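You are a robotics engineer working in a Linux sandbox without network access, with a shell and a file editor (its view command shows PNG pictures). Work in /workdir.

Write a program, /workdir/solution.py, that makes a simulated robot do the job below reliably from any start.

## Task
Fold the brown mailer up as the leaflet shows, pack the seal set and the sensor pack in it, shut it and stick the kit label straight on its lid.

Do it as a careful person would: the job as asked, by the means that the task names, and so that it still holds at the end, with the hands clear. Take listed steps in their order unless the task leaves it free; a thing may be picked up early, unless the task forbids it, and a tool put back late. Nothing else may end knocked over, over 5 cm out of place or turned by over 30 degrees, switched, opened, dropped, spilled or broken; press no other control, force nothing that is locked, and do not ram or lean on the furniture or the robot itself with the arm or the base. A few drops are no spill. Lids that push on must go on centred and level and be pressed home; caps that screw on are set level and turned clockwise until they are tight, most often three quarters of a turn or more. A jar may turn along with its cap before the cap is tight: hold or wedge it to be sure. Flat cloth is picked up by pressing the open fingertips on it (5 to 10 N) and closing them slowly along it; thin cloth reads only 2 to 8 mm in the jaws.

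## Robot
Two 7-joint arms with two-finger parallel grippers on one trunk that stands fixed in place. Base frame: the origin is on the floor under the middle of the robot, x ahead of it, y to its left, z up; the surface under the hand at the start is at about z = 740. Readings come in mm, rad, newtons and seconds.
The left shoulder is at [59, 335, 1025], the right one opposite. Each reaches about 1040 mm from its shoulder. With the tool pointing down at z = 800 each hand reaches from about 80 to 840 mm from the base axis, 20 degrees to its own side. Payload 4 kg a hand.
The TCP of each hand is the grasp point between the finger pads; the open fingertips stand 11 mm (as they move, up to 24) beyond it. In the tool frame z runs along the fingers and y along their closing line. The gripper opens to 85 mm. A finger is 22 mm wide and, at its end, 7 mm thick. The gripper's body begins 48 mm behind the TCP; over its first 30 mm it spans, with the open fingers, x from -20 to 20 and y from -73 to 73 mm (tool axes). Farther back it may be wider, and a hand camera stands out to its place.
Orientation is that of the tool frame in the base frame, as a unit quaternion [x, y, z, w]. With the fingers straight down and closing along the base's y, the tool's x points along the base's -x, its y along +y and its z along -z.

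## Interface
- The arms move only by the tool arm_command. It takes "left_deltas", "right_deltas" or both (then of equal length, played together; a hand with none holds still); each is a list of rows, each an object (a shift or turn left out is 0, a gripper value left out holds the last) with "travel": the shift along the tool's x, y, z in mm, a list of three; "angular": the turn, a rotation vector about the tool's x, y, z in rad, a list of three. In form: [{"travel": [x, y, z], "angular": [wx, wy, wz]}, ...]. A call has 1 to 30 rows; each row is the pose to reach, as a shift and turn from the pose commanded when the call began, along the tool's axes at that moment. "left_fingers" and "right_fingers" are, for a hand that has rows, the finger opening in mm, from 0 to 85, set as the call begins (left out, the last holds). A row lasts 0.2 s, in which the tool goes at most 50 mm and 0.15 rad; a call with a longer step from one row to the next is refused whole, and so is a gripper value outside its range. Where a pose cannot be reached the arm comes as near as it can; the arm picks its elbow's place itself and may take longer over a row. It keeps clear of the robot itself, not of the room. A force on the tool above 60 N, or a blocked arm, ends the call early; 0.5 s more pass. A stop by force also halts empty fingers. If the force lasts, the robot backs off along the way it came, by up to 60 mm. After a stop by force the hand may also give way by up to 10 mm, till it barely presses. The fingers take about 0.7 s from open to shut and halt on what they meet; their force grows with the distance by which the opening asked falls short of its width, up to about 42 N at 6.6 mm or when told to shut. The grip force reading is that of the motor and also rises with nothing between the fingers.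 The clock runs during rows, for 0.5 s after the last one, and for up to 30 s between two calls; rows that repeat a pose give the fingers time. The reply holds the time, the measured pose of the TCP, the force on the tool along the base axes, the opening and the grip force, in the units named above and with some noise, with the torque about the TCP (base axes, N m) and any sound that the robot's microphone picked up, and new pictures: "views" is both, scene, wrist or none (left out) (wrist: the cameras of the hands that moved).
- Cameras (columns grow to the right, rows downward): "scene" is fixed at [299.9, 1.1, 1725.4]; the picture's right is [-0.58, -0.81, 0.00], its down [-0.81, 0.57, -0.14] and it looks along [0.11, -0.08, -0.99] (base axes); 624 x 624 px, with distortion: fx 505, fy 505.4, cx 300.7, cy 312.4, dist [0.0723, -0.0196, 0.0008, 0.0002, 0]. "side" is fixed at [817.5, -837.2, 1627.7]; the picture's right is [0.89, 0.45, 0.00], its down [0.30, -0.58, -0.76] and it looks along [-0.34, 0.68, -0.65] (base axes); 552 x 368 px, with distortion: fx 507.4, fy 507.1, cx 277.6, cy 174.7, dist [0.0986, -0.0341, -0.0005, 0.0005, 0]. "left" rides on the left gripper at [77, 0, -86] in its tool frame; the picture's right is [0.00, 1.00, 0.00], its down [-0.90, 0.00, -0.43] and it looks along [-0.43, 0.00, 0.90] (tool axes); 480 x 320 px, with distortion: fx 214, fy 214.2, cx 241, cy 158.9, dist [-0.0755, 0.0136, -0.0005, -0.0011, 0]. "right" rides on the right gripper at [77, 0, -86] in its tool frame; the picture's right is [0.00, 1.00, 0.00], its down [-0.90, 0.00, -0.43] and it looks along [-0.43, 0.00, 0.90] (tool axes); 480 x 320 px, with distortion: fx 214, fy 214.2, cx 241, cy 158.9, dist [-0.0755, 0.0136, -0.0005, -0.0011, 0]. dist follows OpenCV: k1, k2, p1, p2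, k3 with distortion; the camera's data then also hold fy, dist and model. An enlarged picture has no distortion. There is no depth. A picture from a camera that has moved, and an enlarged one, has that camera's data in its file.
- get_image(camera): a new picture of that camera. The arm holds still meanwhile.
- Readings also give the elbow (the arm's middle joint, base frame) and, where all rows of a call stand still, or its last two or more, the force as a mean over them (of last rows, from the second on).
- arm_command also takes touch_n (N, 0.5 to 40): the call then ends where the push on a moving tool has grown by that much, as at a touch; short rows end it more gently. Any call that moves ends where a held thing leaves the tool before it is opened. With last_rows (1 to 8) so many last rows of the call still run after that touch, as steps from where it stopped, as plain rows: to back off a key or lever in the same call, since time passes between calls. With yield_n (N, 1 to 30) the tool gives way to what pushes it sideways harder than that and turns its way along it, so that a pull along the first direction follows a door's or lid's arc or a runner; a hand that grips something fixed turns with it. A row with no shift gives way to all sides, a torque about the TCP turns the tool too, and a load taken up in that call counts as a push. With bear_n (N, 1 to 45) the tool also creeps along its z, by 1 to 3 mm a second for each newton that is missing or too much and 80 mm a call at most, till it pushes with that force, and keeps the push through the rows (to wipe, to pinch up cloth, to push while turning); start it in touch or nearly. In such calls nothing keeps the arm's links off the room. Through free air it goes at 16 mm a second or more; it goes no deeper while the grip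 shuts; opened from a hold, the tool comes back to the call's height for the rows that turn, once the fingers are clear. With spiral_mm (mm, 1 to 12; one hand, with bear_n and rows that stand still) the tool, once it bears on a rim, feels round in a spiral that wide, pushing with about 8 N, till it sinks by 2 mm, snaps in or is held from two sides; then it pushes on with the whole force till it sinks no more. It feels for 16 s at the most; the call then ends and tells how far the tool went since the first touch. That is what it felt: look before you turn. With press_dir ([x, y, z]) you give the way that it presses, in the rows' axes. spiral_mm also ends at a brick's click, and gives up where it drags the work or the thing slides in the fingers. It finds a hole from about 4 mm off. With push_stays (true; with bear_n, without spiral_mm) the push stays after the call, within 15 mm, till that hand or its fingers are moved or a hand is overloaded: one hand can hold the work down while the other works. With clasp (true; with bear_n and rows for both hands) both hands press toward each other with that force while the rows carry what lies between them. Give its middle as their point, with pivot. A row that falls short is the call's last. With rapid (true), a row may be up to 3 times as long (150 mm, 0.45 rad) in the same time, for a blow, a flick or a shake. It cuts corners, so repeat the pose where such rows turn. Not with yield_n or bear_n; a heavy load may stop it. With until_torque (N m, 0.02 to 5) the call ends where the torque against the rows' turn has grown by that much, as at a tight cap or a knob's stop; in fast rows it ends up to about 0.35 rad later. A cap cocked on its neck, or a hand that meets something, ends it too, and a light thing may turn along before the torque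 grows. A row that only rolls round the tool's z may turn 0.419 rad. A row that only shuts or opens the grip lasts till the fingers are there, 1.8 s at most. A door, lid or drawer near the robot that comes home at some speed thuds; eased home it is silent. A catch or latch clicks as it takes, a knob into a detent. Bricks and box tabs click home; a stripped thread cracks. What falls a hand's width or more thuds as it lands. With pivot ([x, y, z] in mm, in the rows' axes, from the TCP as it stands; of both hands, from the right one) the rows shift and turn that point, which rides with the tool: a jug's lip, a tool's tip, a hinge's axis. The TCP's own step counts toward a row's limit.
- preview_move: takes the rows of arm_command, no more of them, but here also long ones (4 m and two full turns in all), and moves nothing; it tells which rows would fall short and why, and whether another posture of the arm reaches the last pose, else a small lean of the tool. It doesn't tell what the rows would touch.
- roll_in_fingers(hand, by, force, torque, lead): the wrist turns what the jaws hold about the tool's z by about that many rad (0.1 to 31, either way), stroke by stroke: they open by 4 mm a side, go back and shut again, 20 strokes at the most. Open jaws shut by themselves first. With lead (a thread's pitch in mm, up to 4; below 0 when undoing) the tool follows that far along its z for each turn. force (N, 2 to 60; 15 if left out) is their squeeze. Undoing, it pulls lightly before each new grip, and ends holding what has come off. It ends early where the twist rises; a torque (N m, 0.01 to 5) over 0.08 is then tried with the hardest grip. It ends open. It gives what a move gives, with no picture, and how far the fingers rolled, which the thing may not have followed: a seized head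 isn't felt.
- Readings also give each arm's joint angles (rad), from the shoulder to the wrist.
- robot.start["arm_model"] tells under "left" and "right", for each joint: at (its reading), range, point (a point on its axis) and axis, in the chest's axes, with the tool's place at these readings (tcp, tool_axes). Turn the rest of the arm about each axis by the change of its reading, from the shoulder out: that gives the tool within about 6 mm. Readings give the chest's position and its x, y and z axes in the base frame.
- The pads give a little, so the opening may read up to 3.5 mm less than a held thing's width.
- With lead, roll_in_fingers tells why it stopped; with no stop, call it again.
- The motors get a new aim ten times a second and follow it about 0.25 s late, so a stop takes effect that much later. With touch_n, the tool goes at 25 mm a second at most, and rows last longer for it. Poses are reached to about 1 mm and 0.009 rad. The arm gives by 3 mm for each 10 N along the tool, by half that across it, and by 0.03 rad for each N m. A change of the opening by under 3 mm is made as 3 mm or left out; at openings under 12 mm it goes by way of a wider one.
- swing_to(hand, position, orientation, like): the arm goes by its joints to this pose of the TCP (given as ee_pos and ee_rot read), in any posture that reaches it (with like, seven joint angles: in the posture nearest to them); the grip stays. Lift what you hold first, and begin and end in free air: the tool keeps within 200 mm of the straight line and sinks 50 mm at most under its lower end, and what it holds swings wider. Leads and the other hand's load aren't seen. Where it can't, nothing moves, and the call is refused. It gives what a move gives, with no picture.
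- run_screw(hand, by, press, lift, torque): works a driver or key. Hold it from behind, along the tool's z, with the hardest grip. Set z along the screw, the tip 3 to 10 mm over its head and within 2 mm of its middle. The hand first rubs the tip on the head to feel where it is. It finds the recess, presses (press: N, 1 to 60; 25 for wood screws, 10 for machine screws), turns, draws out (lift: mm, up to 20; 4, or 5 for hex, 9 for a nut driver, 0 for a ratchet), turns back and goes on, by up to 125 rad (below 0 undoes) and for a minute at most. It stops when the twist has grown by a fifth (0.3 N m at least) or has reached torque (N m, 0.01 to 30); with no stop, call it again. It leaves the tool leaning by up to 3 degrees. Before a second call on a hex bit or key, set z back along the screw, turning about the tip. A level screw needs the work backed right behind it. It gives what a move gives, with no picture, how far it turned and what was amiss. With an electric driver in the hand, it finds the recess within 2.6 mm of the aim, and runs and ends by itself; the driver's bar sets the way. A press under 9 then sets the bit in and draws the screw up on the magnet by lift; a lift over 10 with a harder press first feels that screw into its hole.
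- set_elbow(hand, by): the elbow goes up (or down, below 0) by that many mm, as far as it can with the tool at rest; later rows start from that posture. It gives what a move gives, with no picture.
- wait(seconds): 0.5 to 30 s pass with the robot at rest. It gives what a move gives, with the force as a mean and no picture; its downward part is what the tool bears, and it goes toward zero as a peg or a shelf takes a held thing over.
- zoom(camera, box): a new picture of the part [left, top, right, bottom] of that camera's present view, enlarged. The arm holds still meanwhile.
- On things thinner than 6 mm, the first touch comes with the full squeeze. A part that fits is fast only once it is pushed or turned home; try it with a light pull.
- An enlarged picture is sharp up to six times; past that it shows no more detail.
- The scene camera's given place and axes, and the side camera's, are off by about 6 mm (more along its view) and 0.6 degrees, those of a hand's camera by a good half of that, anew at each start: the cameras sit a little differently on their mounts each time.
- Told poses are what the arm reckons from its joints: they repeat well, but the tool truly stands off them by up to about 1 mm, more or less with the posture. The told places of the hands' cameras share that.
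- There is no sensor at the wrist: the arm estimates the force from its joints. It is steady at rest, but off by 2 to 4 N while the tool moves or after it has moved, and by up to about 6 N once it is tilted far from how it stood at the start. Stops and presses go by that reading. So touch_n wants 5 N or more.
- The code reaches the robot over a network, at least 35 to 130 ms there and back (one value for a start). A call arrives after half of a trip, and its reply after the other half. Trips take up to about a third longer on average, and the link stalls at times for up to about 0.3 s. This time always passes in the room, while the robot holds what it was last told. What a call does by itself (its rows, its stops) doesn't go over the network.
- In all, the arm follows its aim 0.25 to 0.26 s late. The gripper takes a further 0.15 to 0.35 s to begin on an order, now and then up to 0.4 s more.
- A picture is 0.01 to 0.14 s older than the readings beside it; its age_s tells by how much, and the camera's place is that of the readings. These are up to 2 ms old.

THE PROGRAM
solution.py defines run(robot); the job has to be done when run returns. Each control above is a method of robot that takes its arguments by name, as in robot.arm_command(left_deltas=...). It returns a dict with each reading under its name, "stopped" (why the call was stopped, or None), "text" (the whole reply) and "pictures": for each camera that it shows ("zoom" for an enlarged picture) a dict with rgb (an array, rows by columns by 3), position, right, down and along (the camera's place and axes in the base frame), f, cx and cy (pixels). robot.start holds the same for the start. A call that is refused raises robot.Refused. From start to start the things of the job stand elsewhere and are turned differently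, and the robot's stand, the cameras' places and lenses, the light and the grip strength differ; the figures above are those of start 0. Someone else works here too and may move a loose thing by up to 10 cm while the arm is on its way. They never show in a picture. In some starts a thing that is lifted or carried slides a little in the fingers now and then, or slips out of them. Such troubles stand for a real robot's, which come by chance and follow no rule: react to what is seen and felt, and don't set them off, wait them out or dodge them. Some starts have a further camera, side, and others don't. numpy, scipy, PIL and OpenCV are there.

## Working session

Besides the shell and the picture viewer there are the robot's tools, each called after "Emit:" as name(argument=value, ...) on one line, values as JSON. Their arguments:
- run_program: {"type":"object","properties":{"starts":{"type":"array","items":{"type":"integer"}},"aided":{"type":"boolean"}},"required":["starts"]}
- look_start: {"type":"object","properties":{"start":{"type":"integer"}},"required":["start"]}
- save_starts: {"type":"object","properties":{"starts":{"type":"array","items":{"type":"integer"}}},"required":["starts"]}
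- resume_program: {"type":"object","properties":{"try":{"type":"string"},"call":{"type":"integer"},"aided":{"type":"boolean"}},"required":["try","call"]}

Start 0 reads:
t: 0.0
left_ee_pos: [494.5, 224.3, 1019.6]
left_ee_rot: [0.001, 1.0, 0.0, -0.001]
left_force: [0.0, 0.0, 0.0]
left_ft_torque: [0.0, 0.0, 0.0]
left_grip_width: 85.1
left_grip_force: 0.0
left_joint angles: [-0.22, 0.442, -0.693, 1.489, 0.286, 1.316, 2.644]
left_elbow: [230.1, 375.1, 1407.0]
right_ee_pos: [518.5, -161.8, 1001.7]
right_ee_rot: [-0.001, 1.0, 0.002, 0.0]
right_force: [0.0, 0.0, 0.0]
right_ft_torque: [0.0, 0.0, 0.0]
right_grip_width: 85.1
right_grip_force: 0.0
right_joint angles: [-0.077, 0.562, -0.721, 1.384, 0.368, 1.33, 2.489]
right_elbow: [279.0, -354.0, 1383.1]
chest position: [0.1, 0.1, 1024.9]
chest axes: [[1.0, 0.0004, 0.0], [-0.0004, 1.0, 0.0], [0.0, 0.0, 1.0]]
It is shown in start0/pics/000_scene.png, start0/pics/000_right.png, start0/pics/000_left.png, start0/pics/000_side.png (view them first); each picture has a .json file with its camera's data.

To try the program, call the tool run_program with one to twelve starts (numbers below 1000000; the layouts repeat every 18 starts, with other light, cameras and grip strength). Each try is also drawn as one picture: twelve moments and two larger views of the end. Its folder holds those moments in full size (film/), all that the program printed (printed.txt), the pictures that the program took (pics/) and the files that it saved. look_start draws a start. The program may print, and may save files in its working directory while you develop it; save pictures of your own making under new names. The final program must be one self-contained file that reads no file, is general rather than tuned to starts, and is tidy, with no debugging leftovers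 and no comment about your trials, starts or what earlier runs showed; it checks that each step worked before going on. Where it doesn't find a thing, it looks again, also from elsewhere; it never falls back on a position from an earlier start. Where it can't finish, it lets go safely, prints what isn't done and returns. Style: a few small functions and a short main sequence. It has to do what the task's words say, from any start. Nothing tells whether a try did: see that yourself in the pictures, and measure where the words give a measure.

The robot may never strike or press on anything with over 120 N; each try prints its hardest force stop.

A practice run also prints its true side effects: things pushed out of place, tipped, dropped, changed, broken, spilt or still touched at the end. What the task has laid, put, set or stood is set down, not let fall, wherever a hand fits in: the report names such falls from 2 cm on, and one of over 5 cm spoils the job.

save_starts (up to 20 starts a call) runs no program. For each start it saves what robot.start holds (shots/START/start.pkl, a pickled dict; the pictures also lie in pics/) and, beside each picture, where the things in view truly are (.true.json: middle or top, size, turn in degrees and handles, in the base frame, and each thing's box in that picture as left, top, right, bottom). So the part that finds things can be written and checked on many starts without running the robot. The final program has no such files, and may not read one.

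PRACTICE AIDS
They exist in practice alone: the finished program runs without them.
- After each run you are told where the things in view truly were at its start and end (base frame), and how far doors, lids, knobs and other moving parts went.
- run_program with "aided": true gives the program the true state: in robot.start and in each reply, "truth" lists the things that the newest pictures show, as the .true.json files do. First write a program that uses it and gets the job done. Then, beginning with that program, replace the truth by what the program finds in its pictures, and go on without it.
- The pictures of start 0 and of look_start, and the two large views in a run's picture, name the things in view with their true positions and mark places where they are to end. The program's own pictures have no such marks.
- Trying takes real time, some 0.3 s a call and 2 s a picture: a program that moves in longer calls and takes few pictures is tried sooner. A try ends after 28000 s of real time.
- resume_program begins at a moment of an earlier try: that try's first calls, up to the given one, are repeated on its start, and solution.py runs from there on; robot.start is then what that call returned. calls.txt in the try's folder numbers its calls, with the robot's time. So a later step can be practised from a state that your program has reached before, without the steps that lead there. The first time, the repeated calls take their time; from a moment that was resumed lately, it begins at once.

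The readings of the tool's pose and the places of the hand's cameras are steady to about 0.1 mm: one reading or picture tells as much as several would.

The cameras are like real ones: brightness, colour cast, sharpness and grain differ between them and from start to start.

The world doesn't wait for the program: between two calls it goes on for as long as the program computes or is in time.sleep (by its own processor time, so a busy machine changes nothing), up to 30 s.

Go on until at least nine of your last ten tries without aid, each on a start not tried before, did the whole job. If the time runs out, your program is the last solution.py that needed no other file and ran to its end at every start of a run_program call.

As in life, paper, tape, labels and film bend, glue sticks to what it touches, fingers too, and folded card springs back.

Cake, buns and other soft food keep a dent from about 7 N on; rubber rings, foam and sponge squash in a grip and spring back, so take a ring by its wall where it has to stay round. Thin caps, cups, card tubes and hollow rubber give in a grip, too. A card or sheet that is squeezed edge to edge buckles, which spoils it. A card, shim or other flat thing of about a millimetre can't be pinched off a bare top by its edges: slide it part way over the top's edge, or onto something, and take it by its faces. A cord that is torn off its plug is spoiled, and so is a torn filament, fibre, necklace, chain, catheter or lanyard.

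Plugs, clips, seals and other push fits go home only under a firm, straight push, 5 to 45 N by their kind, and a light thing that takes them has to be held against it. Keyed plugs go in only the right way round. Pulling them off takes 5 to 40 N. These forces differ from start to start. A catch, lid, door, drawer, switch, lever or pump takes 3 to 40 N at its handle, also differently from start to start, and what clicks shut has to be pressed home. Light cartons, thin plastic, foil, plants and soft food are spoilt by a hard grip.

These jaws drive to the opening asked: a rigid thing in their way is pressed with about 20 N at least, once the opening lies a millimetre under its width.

```bash
cd /workdir; ls -laR . | head -50; nproc; free -g; python3 -c "import numpy, scipy, cv2, PIL; print(numpy.__version__, scipy.__version__, cv2.__version__, PIL.__version__)"; python3 --version
```

```text
.:
total 16
drwxr-xr-x  4 agent agent 4096 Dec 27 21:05 .
drwxr-xr-x 22 root  root  4096 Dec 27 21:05 ..
drwxr-xr-x  2 agent agent 4096 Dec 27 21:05 pics
drwxr-xr-x  3 agent agent 4096 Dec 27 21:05 start0

./pics:
total 8
drwxr-xr-x 2 agent agent 4096 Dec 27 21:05 .
drwxr-xr-x 4 agent agent 4096 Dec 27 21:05 ..

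./start0:
total 12
drwxr-xr-x 3 agent agent 4096 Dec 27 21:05 .
drwxr-xr-x 4 agent agent 4096 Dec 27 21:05 ..
drwxr-xr-x 2 agent agent 4096 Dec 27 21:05 pics

./start0/pics:
total 1444
drwxr-xr-x 2 agent agent   4096 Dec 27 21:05 .
drwxr-xr-x 3 agent agent   4096 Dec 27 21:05 ..
-rw-r--r-- 1 agent agent    274 Jan  1  1970 000_left.json
-rw-r--r-- 1 agent agent 253805 Jan  1  1970 000_left.png
-rw-r--r-- 1 agent agent    273 Jan  1  1970 000_right.json
-rw-r--r-- 1 agent agent 258238 Jan  1  1970 000_right.png
-rw-r--r-- 1 agent agent    273 Jan  1  1970 000_scene.json
-rw-r--r-- 1 agent agent 624258 Jan  1  1970 000_scene.png
-rw-r--r-- 1 agent agent    275 Jan  1  1970 000_side.json
-rw-r--r-- 1 agent agent 309027 Jan  1  1970 000_side.png
2
               total        used        free      shared  buff/cache   available
Mem:               3           0           3           0           0           3
Swap:              0           0           0
2.3.5 1.16.1 4.12.0 12.3.0
Python 3.13.15
```

View /workdir/start0/pics/000_scene.png

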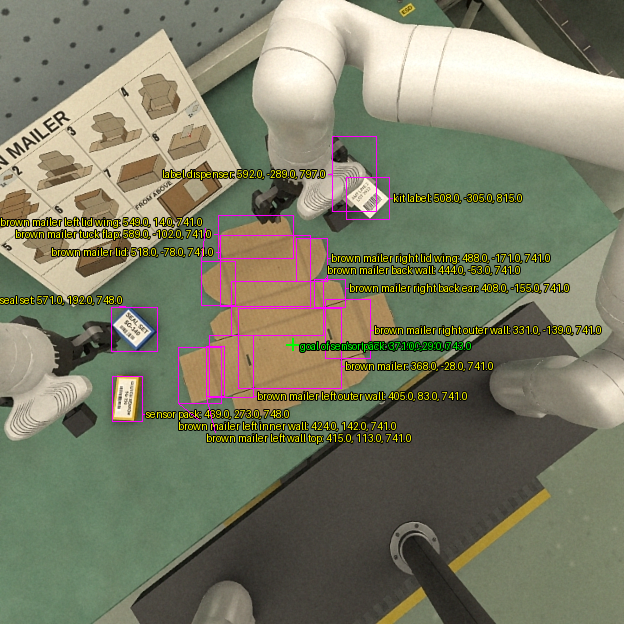

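View /workdir/start0/pics/000_side.png

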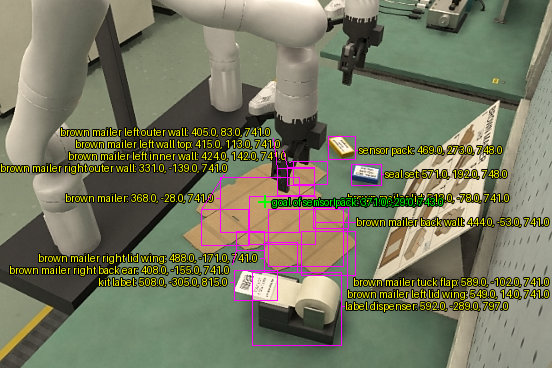

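View /workdir/start0/pics/000_left.png

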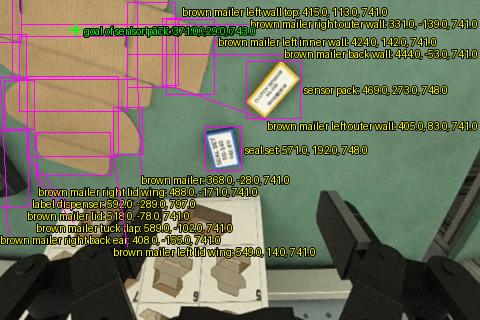

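View /workdir/start0/pics/000_right.png

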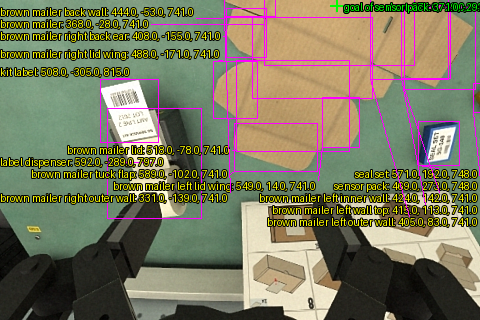

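Emit:
save_starts(starts=[0,1,2,3,4,5,6,7,8,9,10,11,12,13,14,15,16,17])

```text
shots/0: start.pkl, pics/000_scene.true.json, pics/000_right.true.json, pics/000_left.true.json, pics/000_side.true.json
shots/1: start.pkl, pics/000_scene.true.json, pics/000_right.true.json, pics/000_left.true.json, pics/000_side.true.json
shots/2: start.pkl, pics/000_scene.true.json, pics/000_right.true.json, pics/000_left.true.json, pics/000_side.true.json
shots/3: start.pkl, pics/000_scene.true.json, pics/000_right.true.json, pics/000_left.true.json, pics/000_side.true.json
shots/4: start.pkl, pics/000_scene.true.json, pics/000_right.true.json, pics/000_left.true.json, pics/000_side.true.json
shots/5: start.pkl, pics/000_scene.true.json, pics/000_right.true.json, pics/000_left.true.json, pics/000_side.true.json
shots/6: start.pkl, pics/000_scene.true.json, pics/000_right.true.json, pics/000_left.true.json, pics/000_side.true.json
shots/7: start.pkl, pics/000_scene.true.json, pics/000_right.true.json, pics/000_left.true.json, pics/000_side.true.json
shots/8: start.pkl, pics/000_scene.true.json, pics/000_right.true.json, pics/000_left.true.json, pics/000_side.true.json
shots/9: start.pkl, pics/000_scene.true.json, pics/000_right.true.json, pics/000_left.true.json, pics/000_side.true.json
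shots/10: start.pkl, pics/000_scene.true.json, pics/000_right.true.json, pics/000_left.true.json, pics/000_side.true.json
shots/11: start.pkl, pics/000_scene.true.json, pics/000_right.true.json, pics/000_left.true.json, pics/000_side.true.json
shots/12: start.pkl, pics/000_scene.true.json, pics/000_right.true.json, pics/000_left.true.json, pics/000_side.true.json
shots/13: start.pkl, pics/000_scene.true.json, pics/000_right.true.json, pics/000_left.true.json, pics/000_side.true.json
shots/14: start.pkl, pics/000_scene.true.json, pics/000_right.true.json, pics/000_left.true.json, pics/000_side.true.json
shots/15: start.pkl, pics/000_scene.true.json, pics/000_right.true.json, pics/000_left.true.json, pics/000_side.true.json
shots/16: start.pkl, pics/000_scene.true.json, pics/000_right.true.json, pics/000_left.true.json, pics/000_side.true.json
shots/17: start.pkl, pics/000_scene.true.json, pics/000_right.true.json, pics/000_left.true.json, pics/000_side.true.json
```

```bash
cd /workdir; cat start0/pics/*.json; ls -R shots | head -40
```

```text
{"position": [417.9, 223.9, 1105.5], "right": [0.0018, 1.0, -0.0003], "down": [0.9029, -0.0014, 0.4299], "along": [0.4299, -0.001, -0.9029], "f": 214.0, "cx": 241.0, "cy": 158.9, "fy": 214.2, "dist": [-0.0755, 0.0136, -0.0005, -0.0011, 0], "model": "radial", "age_s": 0.026}{"position": [441.7, -161.5, 1088.1], "right": [-0.0008, 1.0, 0.002], "down": [0.9025, -0.0002, 0.4307], "along": [0.4307, 0.0021, -0.9025], "f": 214.0, "cx": 241.0, "cy": 158.9, "fy": 214.2, "dist": [-0.0755, 0.0136, -0.0005, -0.0011, 0], "model": "radial", "age_s": 0.02}{"position": [299.9, 1.1, 1725.4], "right": [-0.5804, -0.8144, 0.0], "down": [-0.8064, 0.5747, -0.1394], "along": [0.1135, -0.0809, -0.9902], "f": 505.0, "cx": 300.7, "cy": 312.4, "fy": 505.4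, "dist": [0.0723, -0.0196, 0.0008, 0.0002, 0], "model": "radial", "age_s": 0.084}{"position": [817.5, -837.2, 1627.7], "right": [0.8919, 0.4522, 0.0], "down": [0.2955, -0.5829, -0.7569], "along": [-0.3422, 0.6751, -0.6536], "f": 507.4, "cx": 277.6, "cy": 174.7, "fy": 507.1, "dist": [0.0986, -0.0341, -0.0005, 0.0005, 0], "model": "radial", "age_s": 0.114}shots:
0
1
10
11
12
13
14
15
16
17
2
3
4
5
6
7
8
9

shots/0:
pics
start.pkl

shots/0/pics:
000_left.json
000_left.png
000_left.true.json
000_right.json
000_right.png
000_right.true.json
000_scene.json
000_scene.png
000_scene.true.json
000_side.json
000_side.png
000_side.true.json

shots/1:
pics
```

```bash
cd /workdir; cat shots/0/pics/000_scene.true.json; echo; python3 -c "
import pickle
s=pickle.load(open('shots/0/start.pkl','rb'))
for k,v in s.items():
    if k=='pictures':
        for c,p in v.items(): print(c,{a:(b if a!='rgb' else b.shape) for a,b in p.items()})
    else: print(k,':',v)
"
```

```text
{"time_s": 0.0, "things": [{"name": "brown mailer", "centre": [368.0, -28.0, 741.0], "size": [176.0, 103.0, 3.0], "yaw": -108.0, "tilt": 0, "foot_top_z": [740.0, 743.0], "box": [238, 308, 341, 388]}, {"name": "seal set", "centre": [571.0, 192.0, 748.0], "size": [70.0, 50.0, 16.0], "yaw": -169.0, "tilt": 0, "foot_top_z": [740.0, 756.0], "box": [111, 307, 157, 351]}, {"name": "brown mailer inside", "top": [371.0, -29.0, 743.0], "size": [132.0, 76.0], "yaw": -108.0}, {"name": "sensor pack", "centre": [469.0, 273.0, 748.0], "size": [80.0, 40.0, 17.0], "yaw": 141.0, "tilt": 0, "foot_top_z": [740.0, 757.0], "box": [112, 376, 142, 421]}, {"name": "kit label", "centre": [508.0, -305.0, 815.0], "size": [52.0, 72.0, 0.0], "yaw": -79.0, "tilt": 0, "foot_top_z": [815.0, 816.0], "box": [346, 177, 389, 219]}, {"name": "brown mailer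 right lid wing", "centre": [488.0, -171.0, 741.0], "handles": [[491.0, -193.0, 741.0]], "moves": "turns", "axis": [-0.95, 0.32, 0.0], "pivot": [492.0, -151.0, 741.0], "now": 0.0, "shut_open": [90.0, 0.0], "box": [296, 238, 327, 281]}, {"name": "label dispenser", "centre": [592.0, -289.0, 797.0], "size": [84.0, 164.0, 114.0], "yaw": -79.0, "tilt": 0, "foot_top_z": [740.0, 854.0], "box": [332, 136, 376, 211]}, {"name": "brown mailer lid", "centre": [518.0, -78.0, 741.0], "moves": "turns", "axis": [-0.32, -0.95, 0.0], "pivot": [471.0, -62.0, 741.0], "now": -0.0, "shut_open": [90.0, 0.0], "box": [220, 235, 310, 306]}, {"name": "brown mailer tuck flap", "centre": [589.0, -102.0, 741.0], "handles": [[605.0, -107.0, 741.0]], "moves": "turns", "axis": [-0.32, -0.95, 0.0], "pivot": [565.0, -94.0, 741.0], "now": -0.0, "shut_open": [90.0, 0.0], "box": [218, 215, 293, 258]}, {"name": "brown mailer right back ear", "centre": [408.0, -155.0, 741.0], "handles": [[399.0, -170.0, 741.0]], "moves": "turns", "axis": [-0.95, 0.32, 0.0], "pivot": [418.0, -134.0, 741.0], "now": 0.0, "shut_open": [90.0, 0.0], "box": [314, 279, 345, 307]}, {"name": "brown mailer back wall", "centre": [444.0, -53.0, 741.0], "moves": "turns", "axis": [-0.32, -0.95, 0.0], "pivot": [417.0, -44.0, 741.0], "now": -0.0, "shut_open": [90.0, 0.0], "box": [231, 281, 323, 335]}, {"name": "brown mailer left inner wall", "centre": [424.0, 142.0, 741.0], "handles": [[431.0, 162.0, 741.0]], "moves": "turns", "axis": [0.95, -0.32, 0.0], "pivot": [416.0, 116.0, 741.0], "now": -0.0, "shut_open": [90.0, 0.0], "box": [178, 347, 221, 403]}, {"name": "brown mailer left wall top", "centre": [415.0, 113.0, 741.0], "moves": "turns", "axis": [0.95, -0.32, 0.0], "pivot": [414.0, 110.0, 741.0], "now": -0.0, "shut_open": [90.0, 0.0], "box":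 [206, 346, 224, 396]}, {"name": "brown mailer left lid wing", "centre": [549.0, 14.0, 741.0], "handles": [[565.0, 29.0, 741.0]], "moves": "turns", "axis": [0.95, -0.32, 0.0], "pivot": [541.0, -5.0, 741.0], "now": 0.0, "shut_open": [90.0, 0.0], "box": [201, 261, 235, 305]}, {"name": "brown mailer right outer wall", "centre": [331.0, -139.0, 741.0], "moves": "turns", "axis": [-0.95, 0.32, 0.0], "pivot": [340.0, -112.0, 741.0], "now": -0.0, "shut_open": [90.0, 0.0], "box": [325, 299, 370, 358]}, {"name": "brown mailer left outer wall", "centre": [405.0, 83.0, 741.0], "moves": "turns", "axis": [0.95, -0.32, 0.0], "pivot": [396.0, 56.0, 741.0], "now": -0.0, "shut_open": [90.0, 0.0], "box": [209, 335, 253, 397]}]}
stopped : None
text : t: 0.0
left_ee_pos: [494.5, 224.3, 1019.6]
left_ee_rot: [0.001, 1.0, 0.0, -0.001]
left_force: [0.0, 0.0, 0.0]
left_ft_torque: [0.0, 0.0, 0.0]
left_grip_width: 85.1
left_grip_force: 0.0
left_joint angles: [-0.22, 0.442, -0.693, 1.489, 0.286, 1.316, 2.644]
left_elbow: [230.1, 375.1, 1407.0]
right_ee_pos: [518.5, -161.8, 1001.7]
right_ee_rot: [-0.001, 1.0, 0.002, 0.0]
right_force: [0.0, 0.0, 0.0]
right_ft_torque: [0.0, 0.0, 0.0]
right_grip_width: 85.1
right_grip_force: 0.0
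right_joint angles: [-0.077, 0.562, -0.721, 1.384, 0.368, 1.33, 2.489]
right_elbow: [279.0, -354.0, 1383.1]
chest position: [0.1, 0.1, 1024.9]
chest axes: [[1.0, 0.0004, 0.0], [-0.0004, 1.0, 0.0], [0.0, 0.0, 1.0]]
t : 0.0
left_ee_pos : [494.5, 224.3, 1019.6]
left_ee_rot : [0.001, 1.0, 0.0, -0.001]
left_force : [0.0, 0.0, 0.0]
left_ft_torque : [0.0, 0.0, 0.0]
left_grip_width : 85.1
left_grip_force : 0.0
left_joint angles : [-0.22, 0.442, -0.693, 1.489, 0.286, 1.316, 2.644]
left_elbow : [230.1, 375.1, 1407.0]
right_ee_pos : [518.5, -161.8, 1001.7]
right_ee_rot : [-0.001, 1.0, 0.002, 0.0]
right_force : [0.0, 0.0, 0.0]
right_ft_torque : [0.0, 0.0, 0.0]
right_grip_width : 85.1
right_grip_force : 0.0
right_joint angles : [-0.077, 0.562, -0.721, 1.384, 0.368, 1.33, 2.489]
right_elbow : [279.0, -354.0, 1383.1]
chest position : [0.1, 0.1, 1024.9]
chest axes : [[1.0, 0.0004, 0.0], [-0.0004, 1.0, 0.0], [0.0, 0.0, 1.0]]
scene {'position': array([2.9990e+02, 1.1000e+00, 1.7254e+03]), 'right': array([-0.5804, -0.8144,  0.    ]), 'down': array([-0.8064,  0.5747, -0.1394]), 'along': array([ 0.1135, -0.0809, -0.9902]), 'f': 505.0, 'cx': 300.7, 'cy': 312.4, 'fy': 505.4, 'dist': array([ 0.0723, -0.0196,  0.0008,  0.0002,  0.    ]), 'model': 'radial', 'age_s': 0.084, 'rgb': (624, 624, 3)}
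right {'position': array([ 441.7, -161.5, 1088.1]), 'right': array([-8.e-04,  1.e+00,  2.e-03]), 'down': array([ 9.025e-01, -2.000e-04,  4.307e-01]), 'along': array([ 0.4307,  0.0021, -0.9025]), 'f': 214.0, 'cx': 241.0, 'cy': 158.9, 'fy': 214.2, 'dist': array([-0.0755,  0.0136, -0.0005, -0.0011,  0.    ]), 'model': 'radial', 'age_s': 0.02, 'rgb': (320, 480, 3)}
left {'position': array([ 417.9,  223.9, 1105.5]), 'right': array([ 1.8e-03,  1.0e+00, -3.0e-04]), 'down': array([ 0.9029, -0.0014,  0.4299]), 'along': array([ 0.4299, -0.001 , -0.9029]), 'f': 214.0, 'cx': 241.0, 'cy': 158.9, 'fy': 214.2, 'dist': array([-0.0755,  0.0136, -0.0005, -0.0011,  0.    ]), 'model': 'radial', 'age_s': 0.026, 'rgb': (320, 480, 3)}
side {'position': array([ 817.5, -837.2, 1627.7]), 'right': array([0.8919, 0.4522, 0.    ]), 'down': array([ 0.2955, -0.5829, -0.7569]), 'along': array([-0.3422,  0.6751, -0.6536]), 'f': 507.4, 'cx': 277.6, 'cy': 174.7, 'fy': 507.1, 'dist': array([ 0.0986, -0.0341, -0.0005,  0.0005,  0.    ]), 'model': 'radial', 'age_s': 0.114, 'rgb': (368, 552, 3)}
arm_model : {'left': {'at': [-0.21991, 0.44139, -0.69307, 1.48842, 0.28623, 1.31598, 2.64435], 'range': [[-3.05433, 3.05433], [-2.19911, 2.19911], [-3.05433, 3.05433], [0.03491, 2.53073], [-3.05433, 3.05433], [-2.04204, 2.04204], [-3.05433, 3.05433]], 'point': [[60.0, 330.0, -128.4], [58.8, 335.2, 0.0], [145.2, 361.1, 190.2], [230.3, 375.1, 382.2], [404.9, 273.1, 331.1], [494.8, 223.9, 304.3], [494.6, 223.9, 136.9]], 'axis': [[0.0, 0.0, -1.0], [-0.2181, 0.9759, 0.0], [0.4169, 0.0932, 0.9041], [0.396, 0.8768, -0.273], [0.8497, -0.4626, -0.2532], [0.4782, 0.8783, 0.0002], [-0.0009, 0.0008, -1.0]], 'slides': [False, False, False, False, False, False, False], 'tcp': [494.5, 224.0, -5.2], 'tool_axes': [[-1.0, 0.0014, 0.0009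], [0.0014, 1.0, 0.0008], [-0.0009, 0.0008, -1.0]]}, 'right': {'at': [-0.07697, 0.56165, -0.721, 1.38457, 0.36792, 1.33046, 2.48901], 'range': [[-3.05433, 3.05433], [-2.19911, 2.19911], [-3.05433, 3.05433], [0.03491, 2.53073], [-3.05433, 3.05433], [-2.04204, 2.04204], [-3.05433, 3.05433]], 'point': [[60.0, -330.0, -128.4], [59.6, -335.4, 0.0], [170.8, -350.3, 178.1], [279.3, -353.9, 358.4], [436.8, -225.6, 311.3], [518.4, -162.8, 286.3], [518.3, -162.2, 118.8]], 'axis': [[0.0, 0.0, 1.0], [0.0768, 0.997, 0.0], [-0.531, 0.0409, -0.8464], [-0.4994, 0.7918, 0.3516], [-0.771, -0.5913, 0.2364], [-0.6081, 0.7939, 0.0022], [0.0001, -0.0027, 1.0]], 'slides': [False, False, False, False, False, False, False], 'tcp': [518.3, -161.9, -23.2], 'tool_axes': [[-1.0, -0.0011, 0.0001], [-0.0011, 1.0, 0.0027], [-0.0001, 0.0027, -1.0]]}}
```

```bash
cd /workdir; mkdir -p tmp; python3 -c "
from PIL import Image
ims=[Image.open(f'shots/{i}/pics/000_scene.png').convert('RGB') for i in range(18)]
print([i.size for i in ims])
for k in range(3):
    W=Image.new('RGB',(3*624,2*624))
    for j in range(6):
        im=ims[k*6+j]; im.thumbnail((624,624)); W.paste(im,((j%3)*624,(j//3)*624))
    W.save(f'tmp/sheet{k}.png')
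"
```

```text
[(624, 624), (624, 624), (624, 624), (624, 624), (624, 624), (624, 624), (624, 624), (624, 624), (624, 624), (624, 624), (624, 624), (624, 624), (624, 624), (624, 624), (624, 624), (624, 624), (624, 624), (624, 624)]
```

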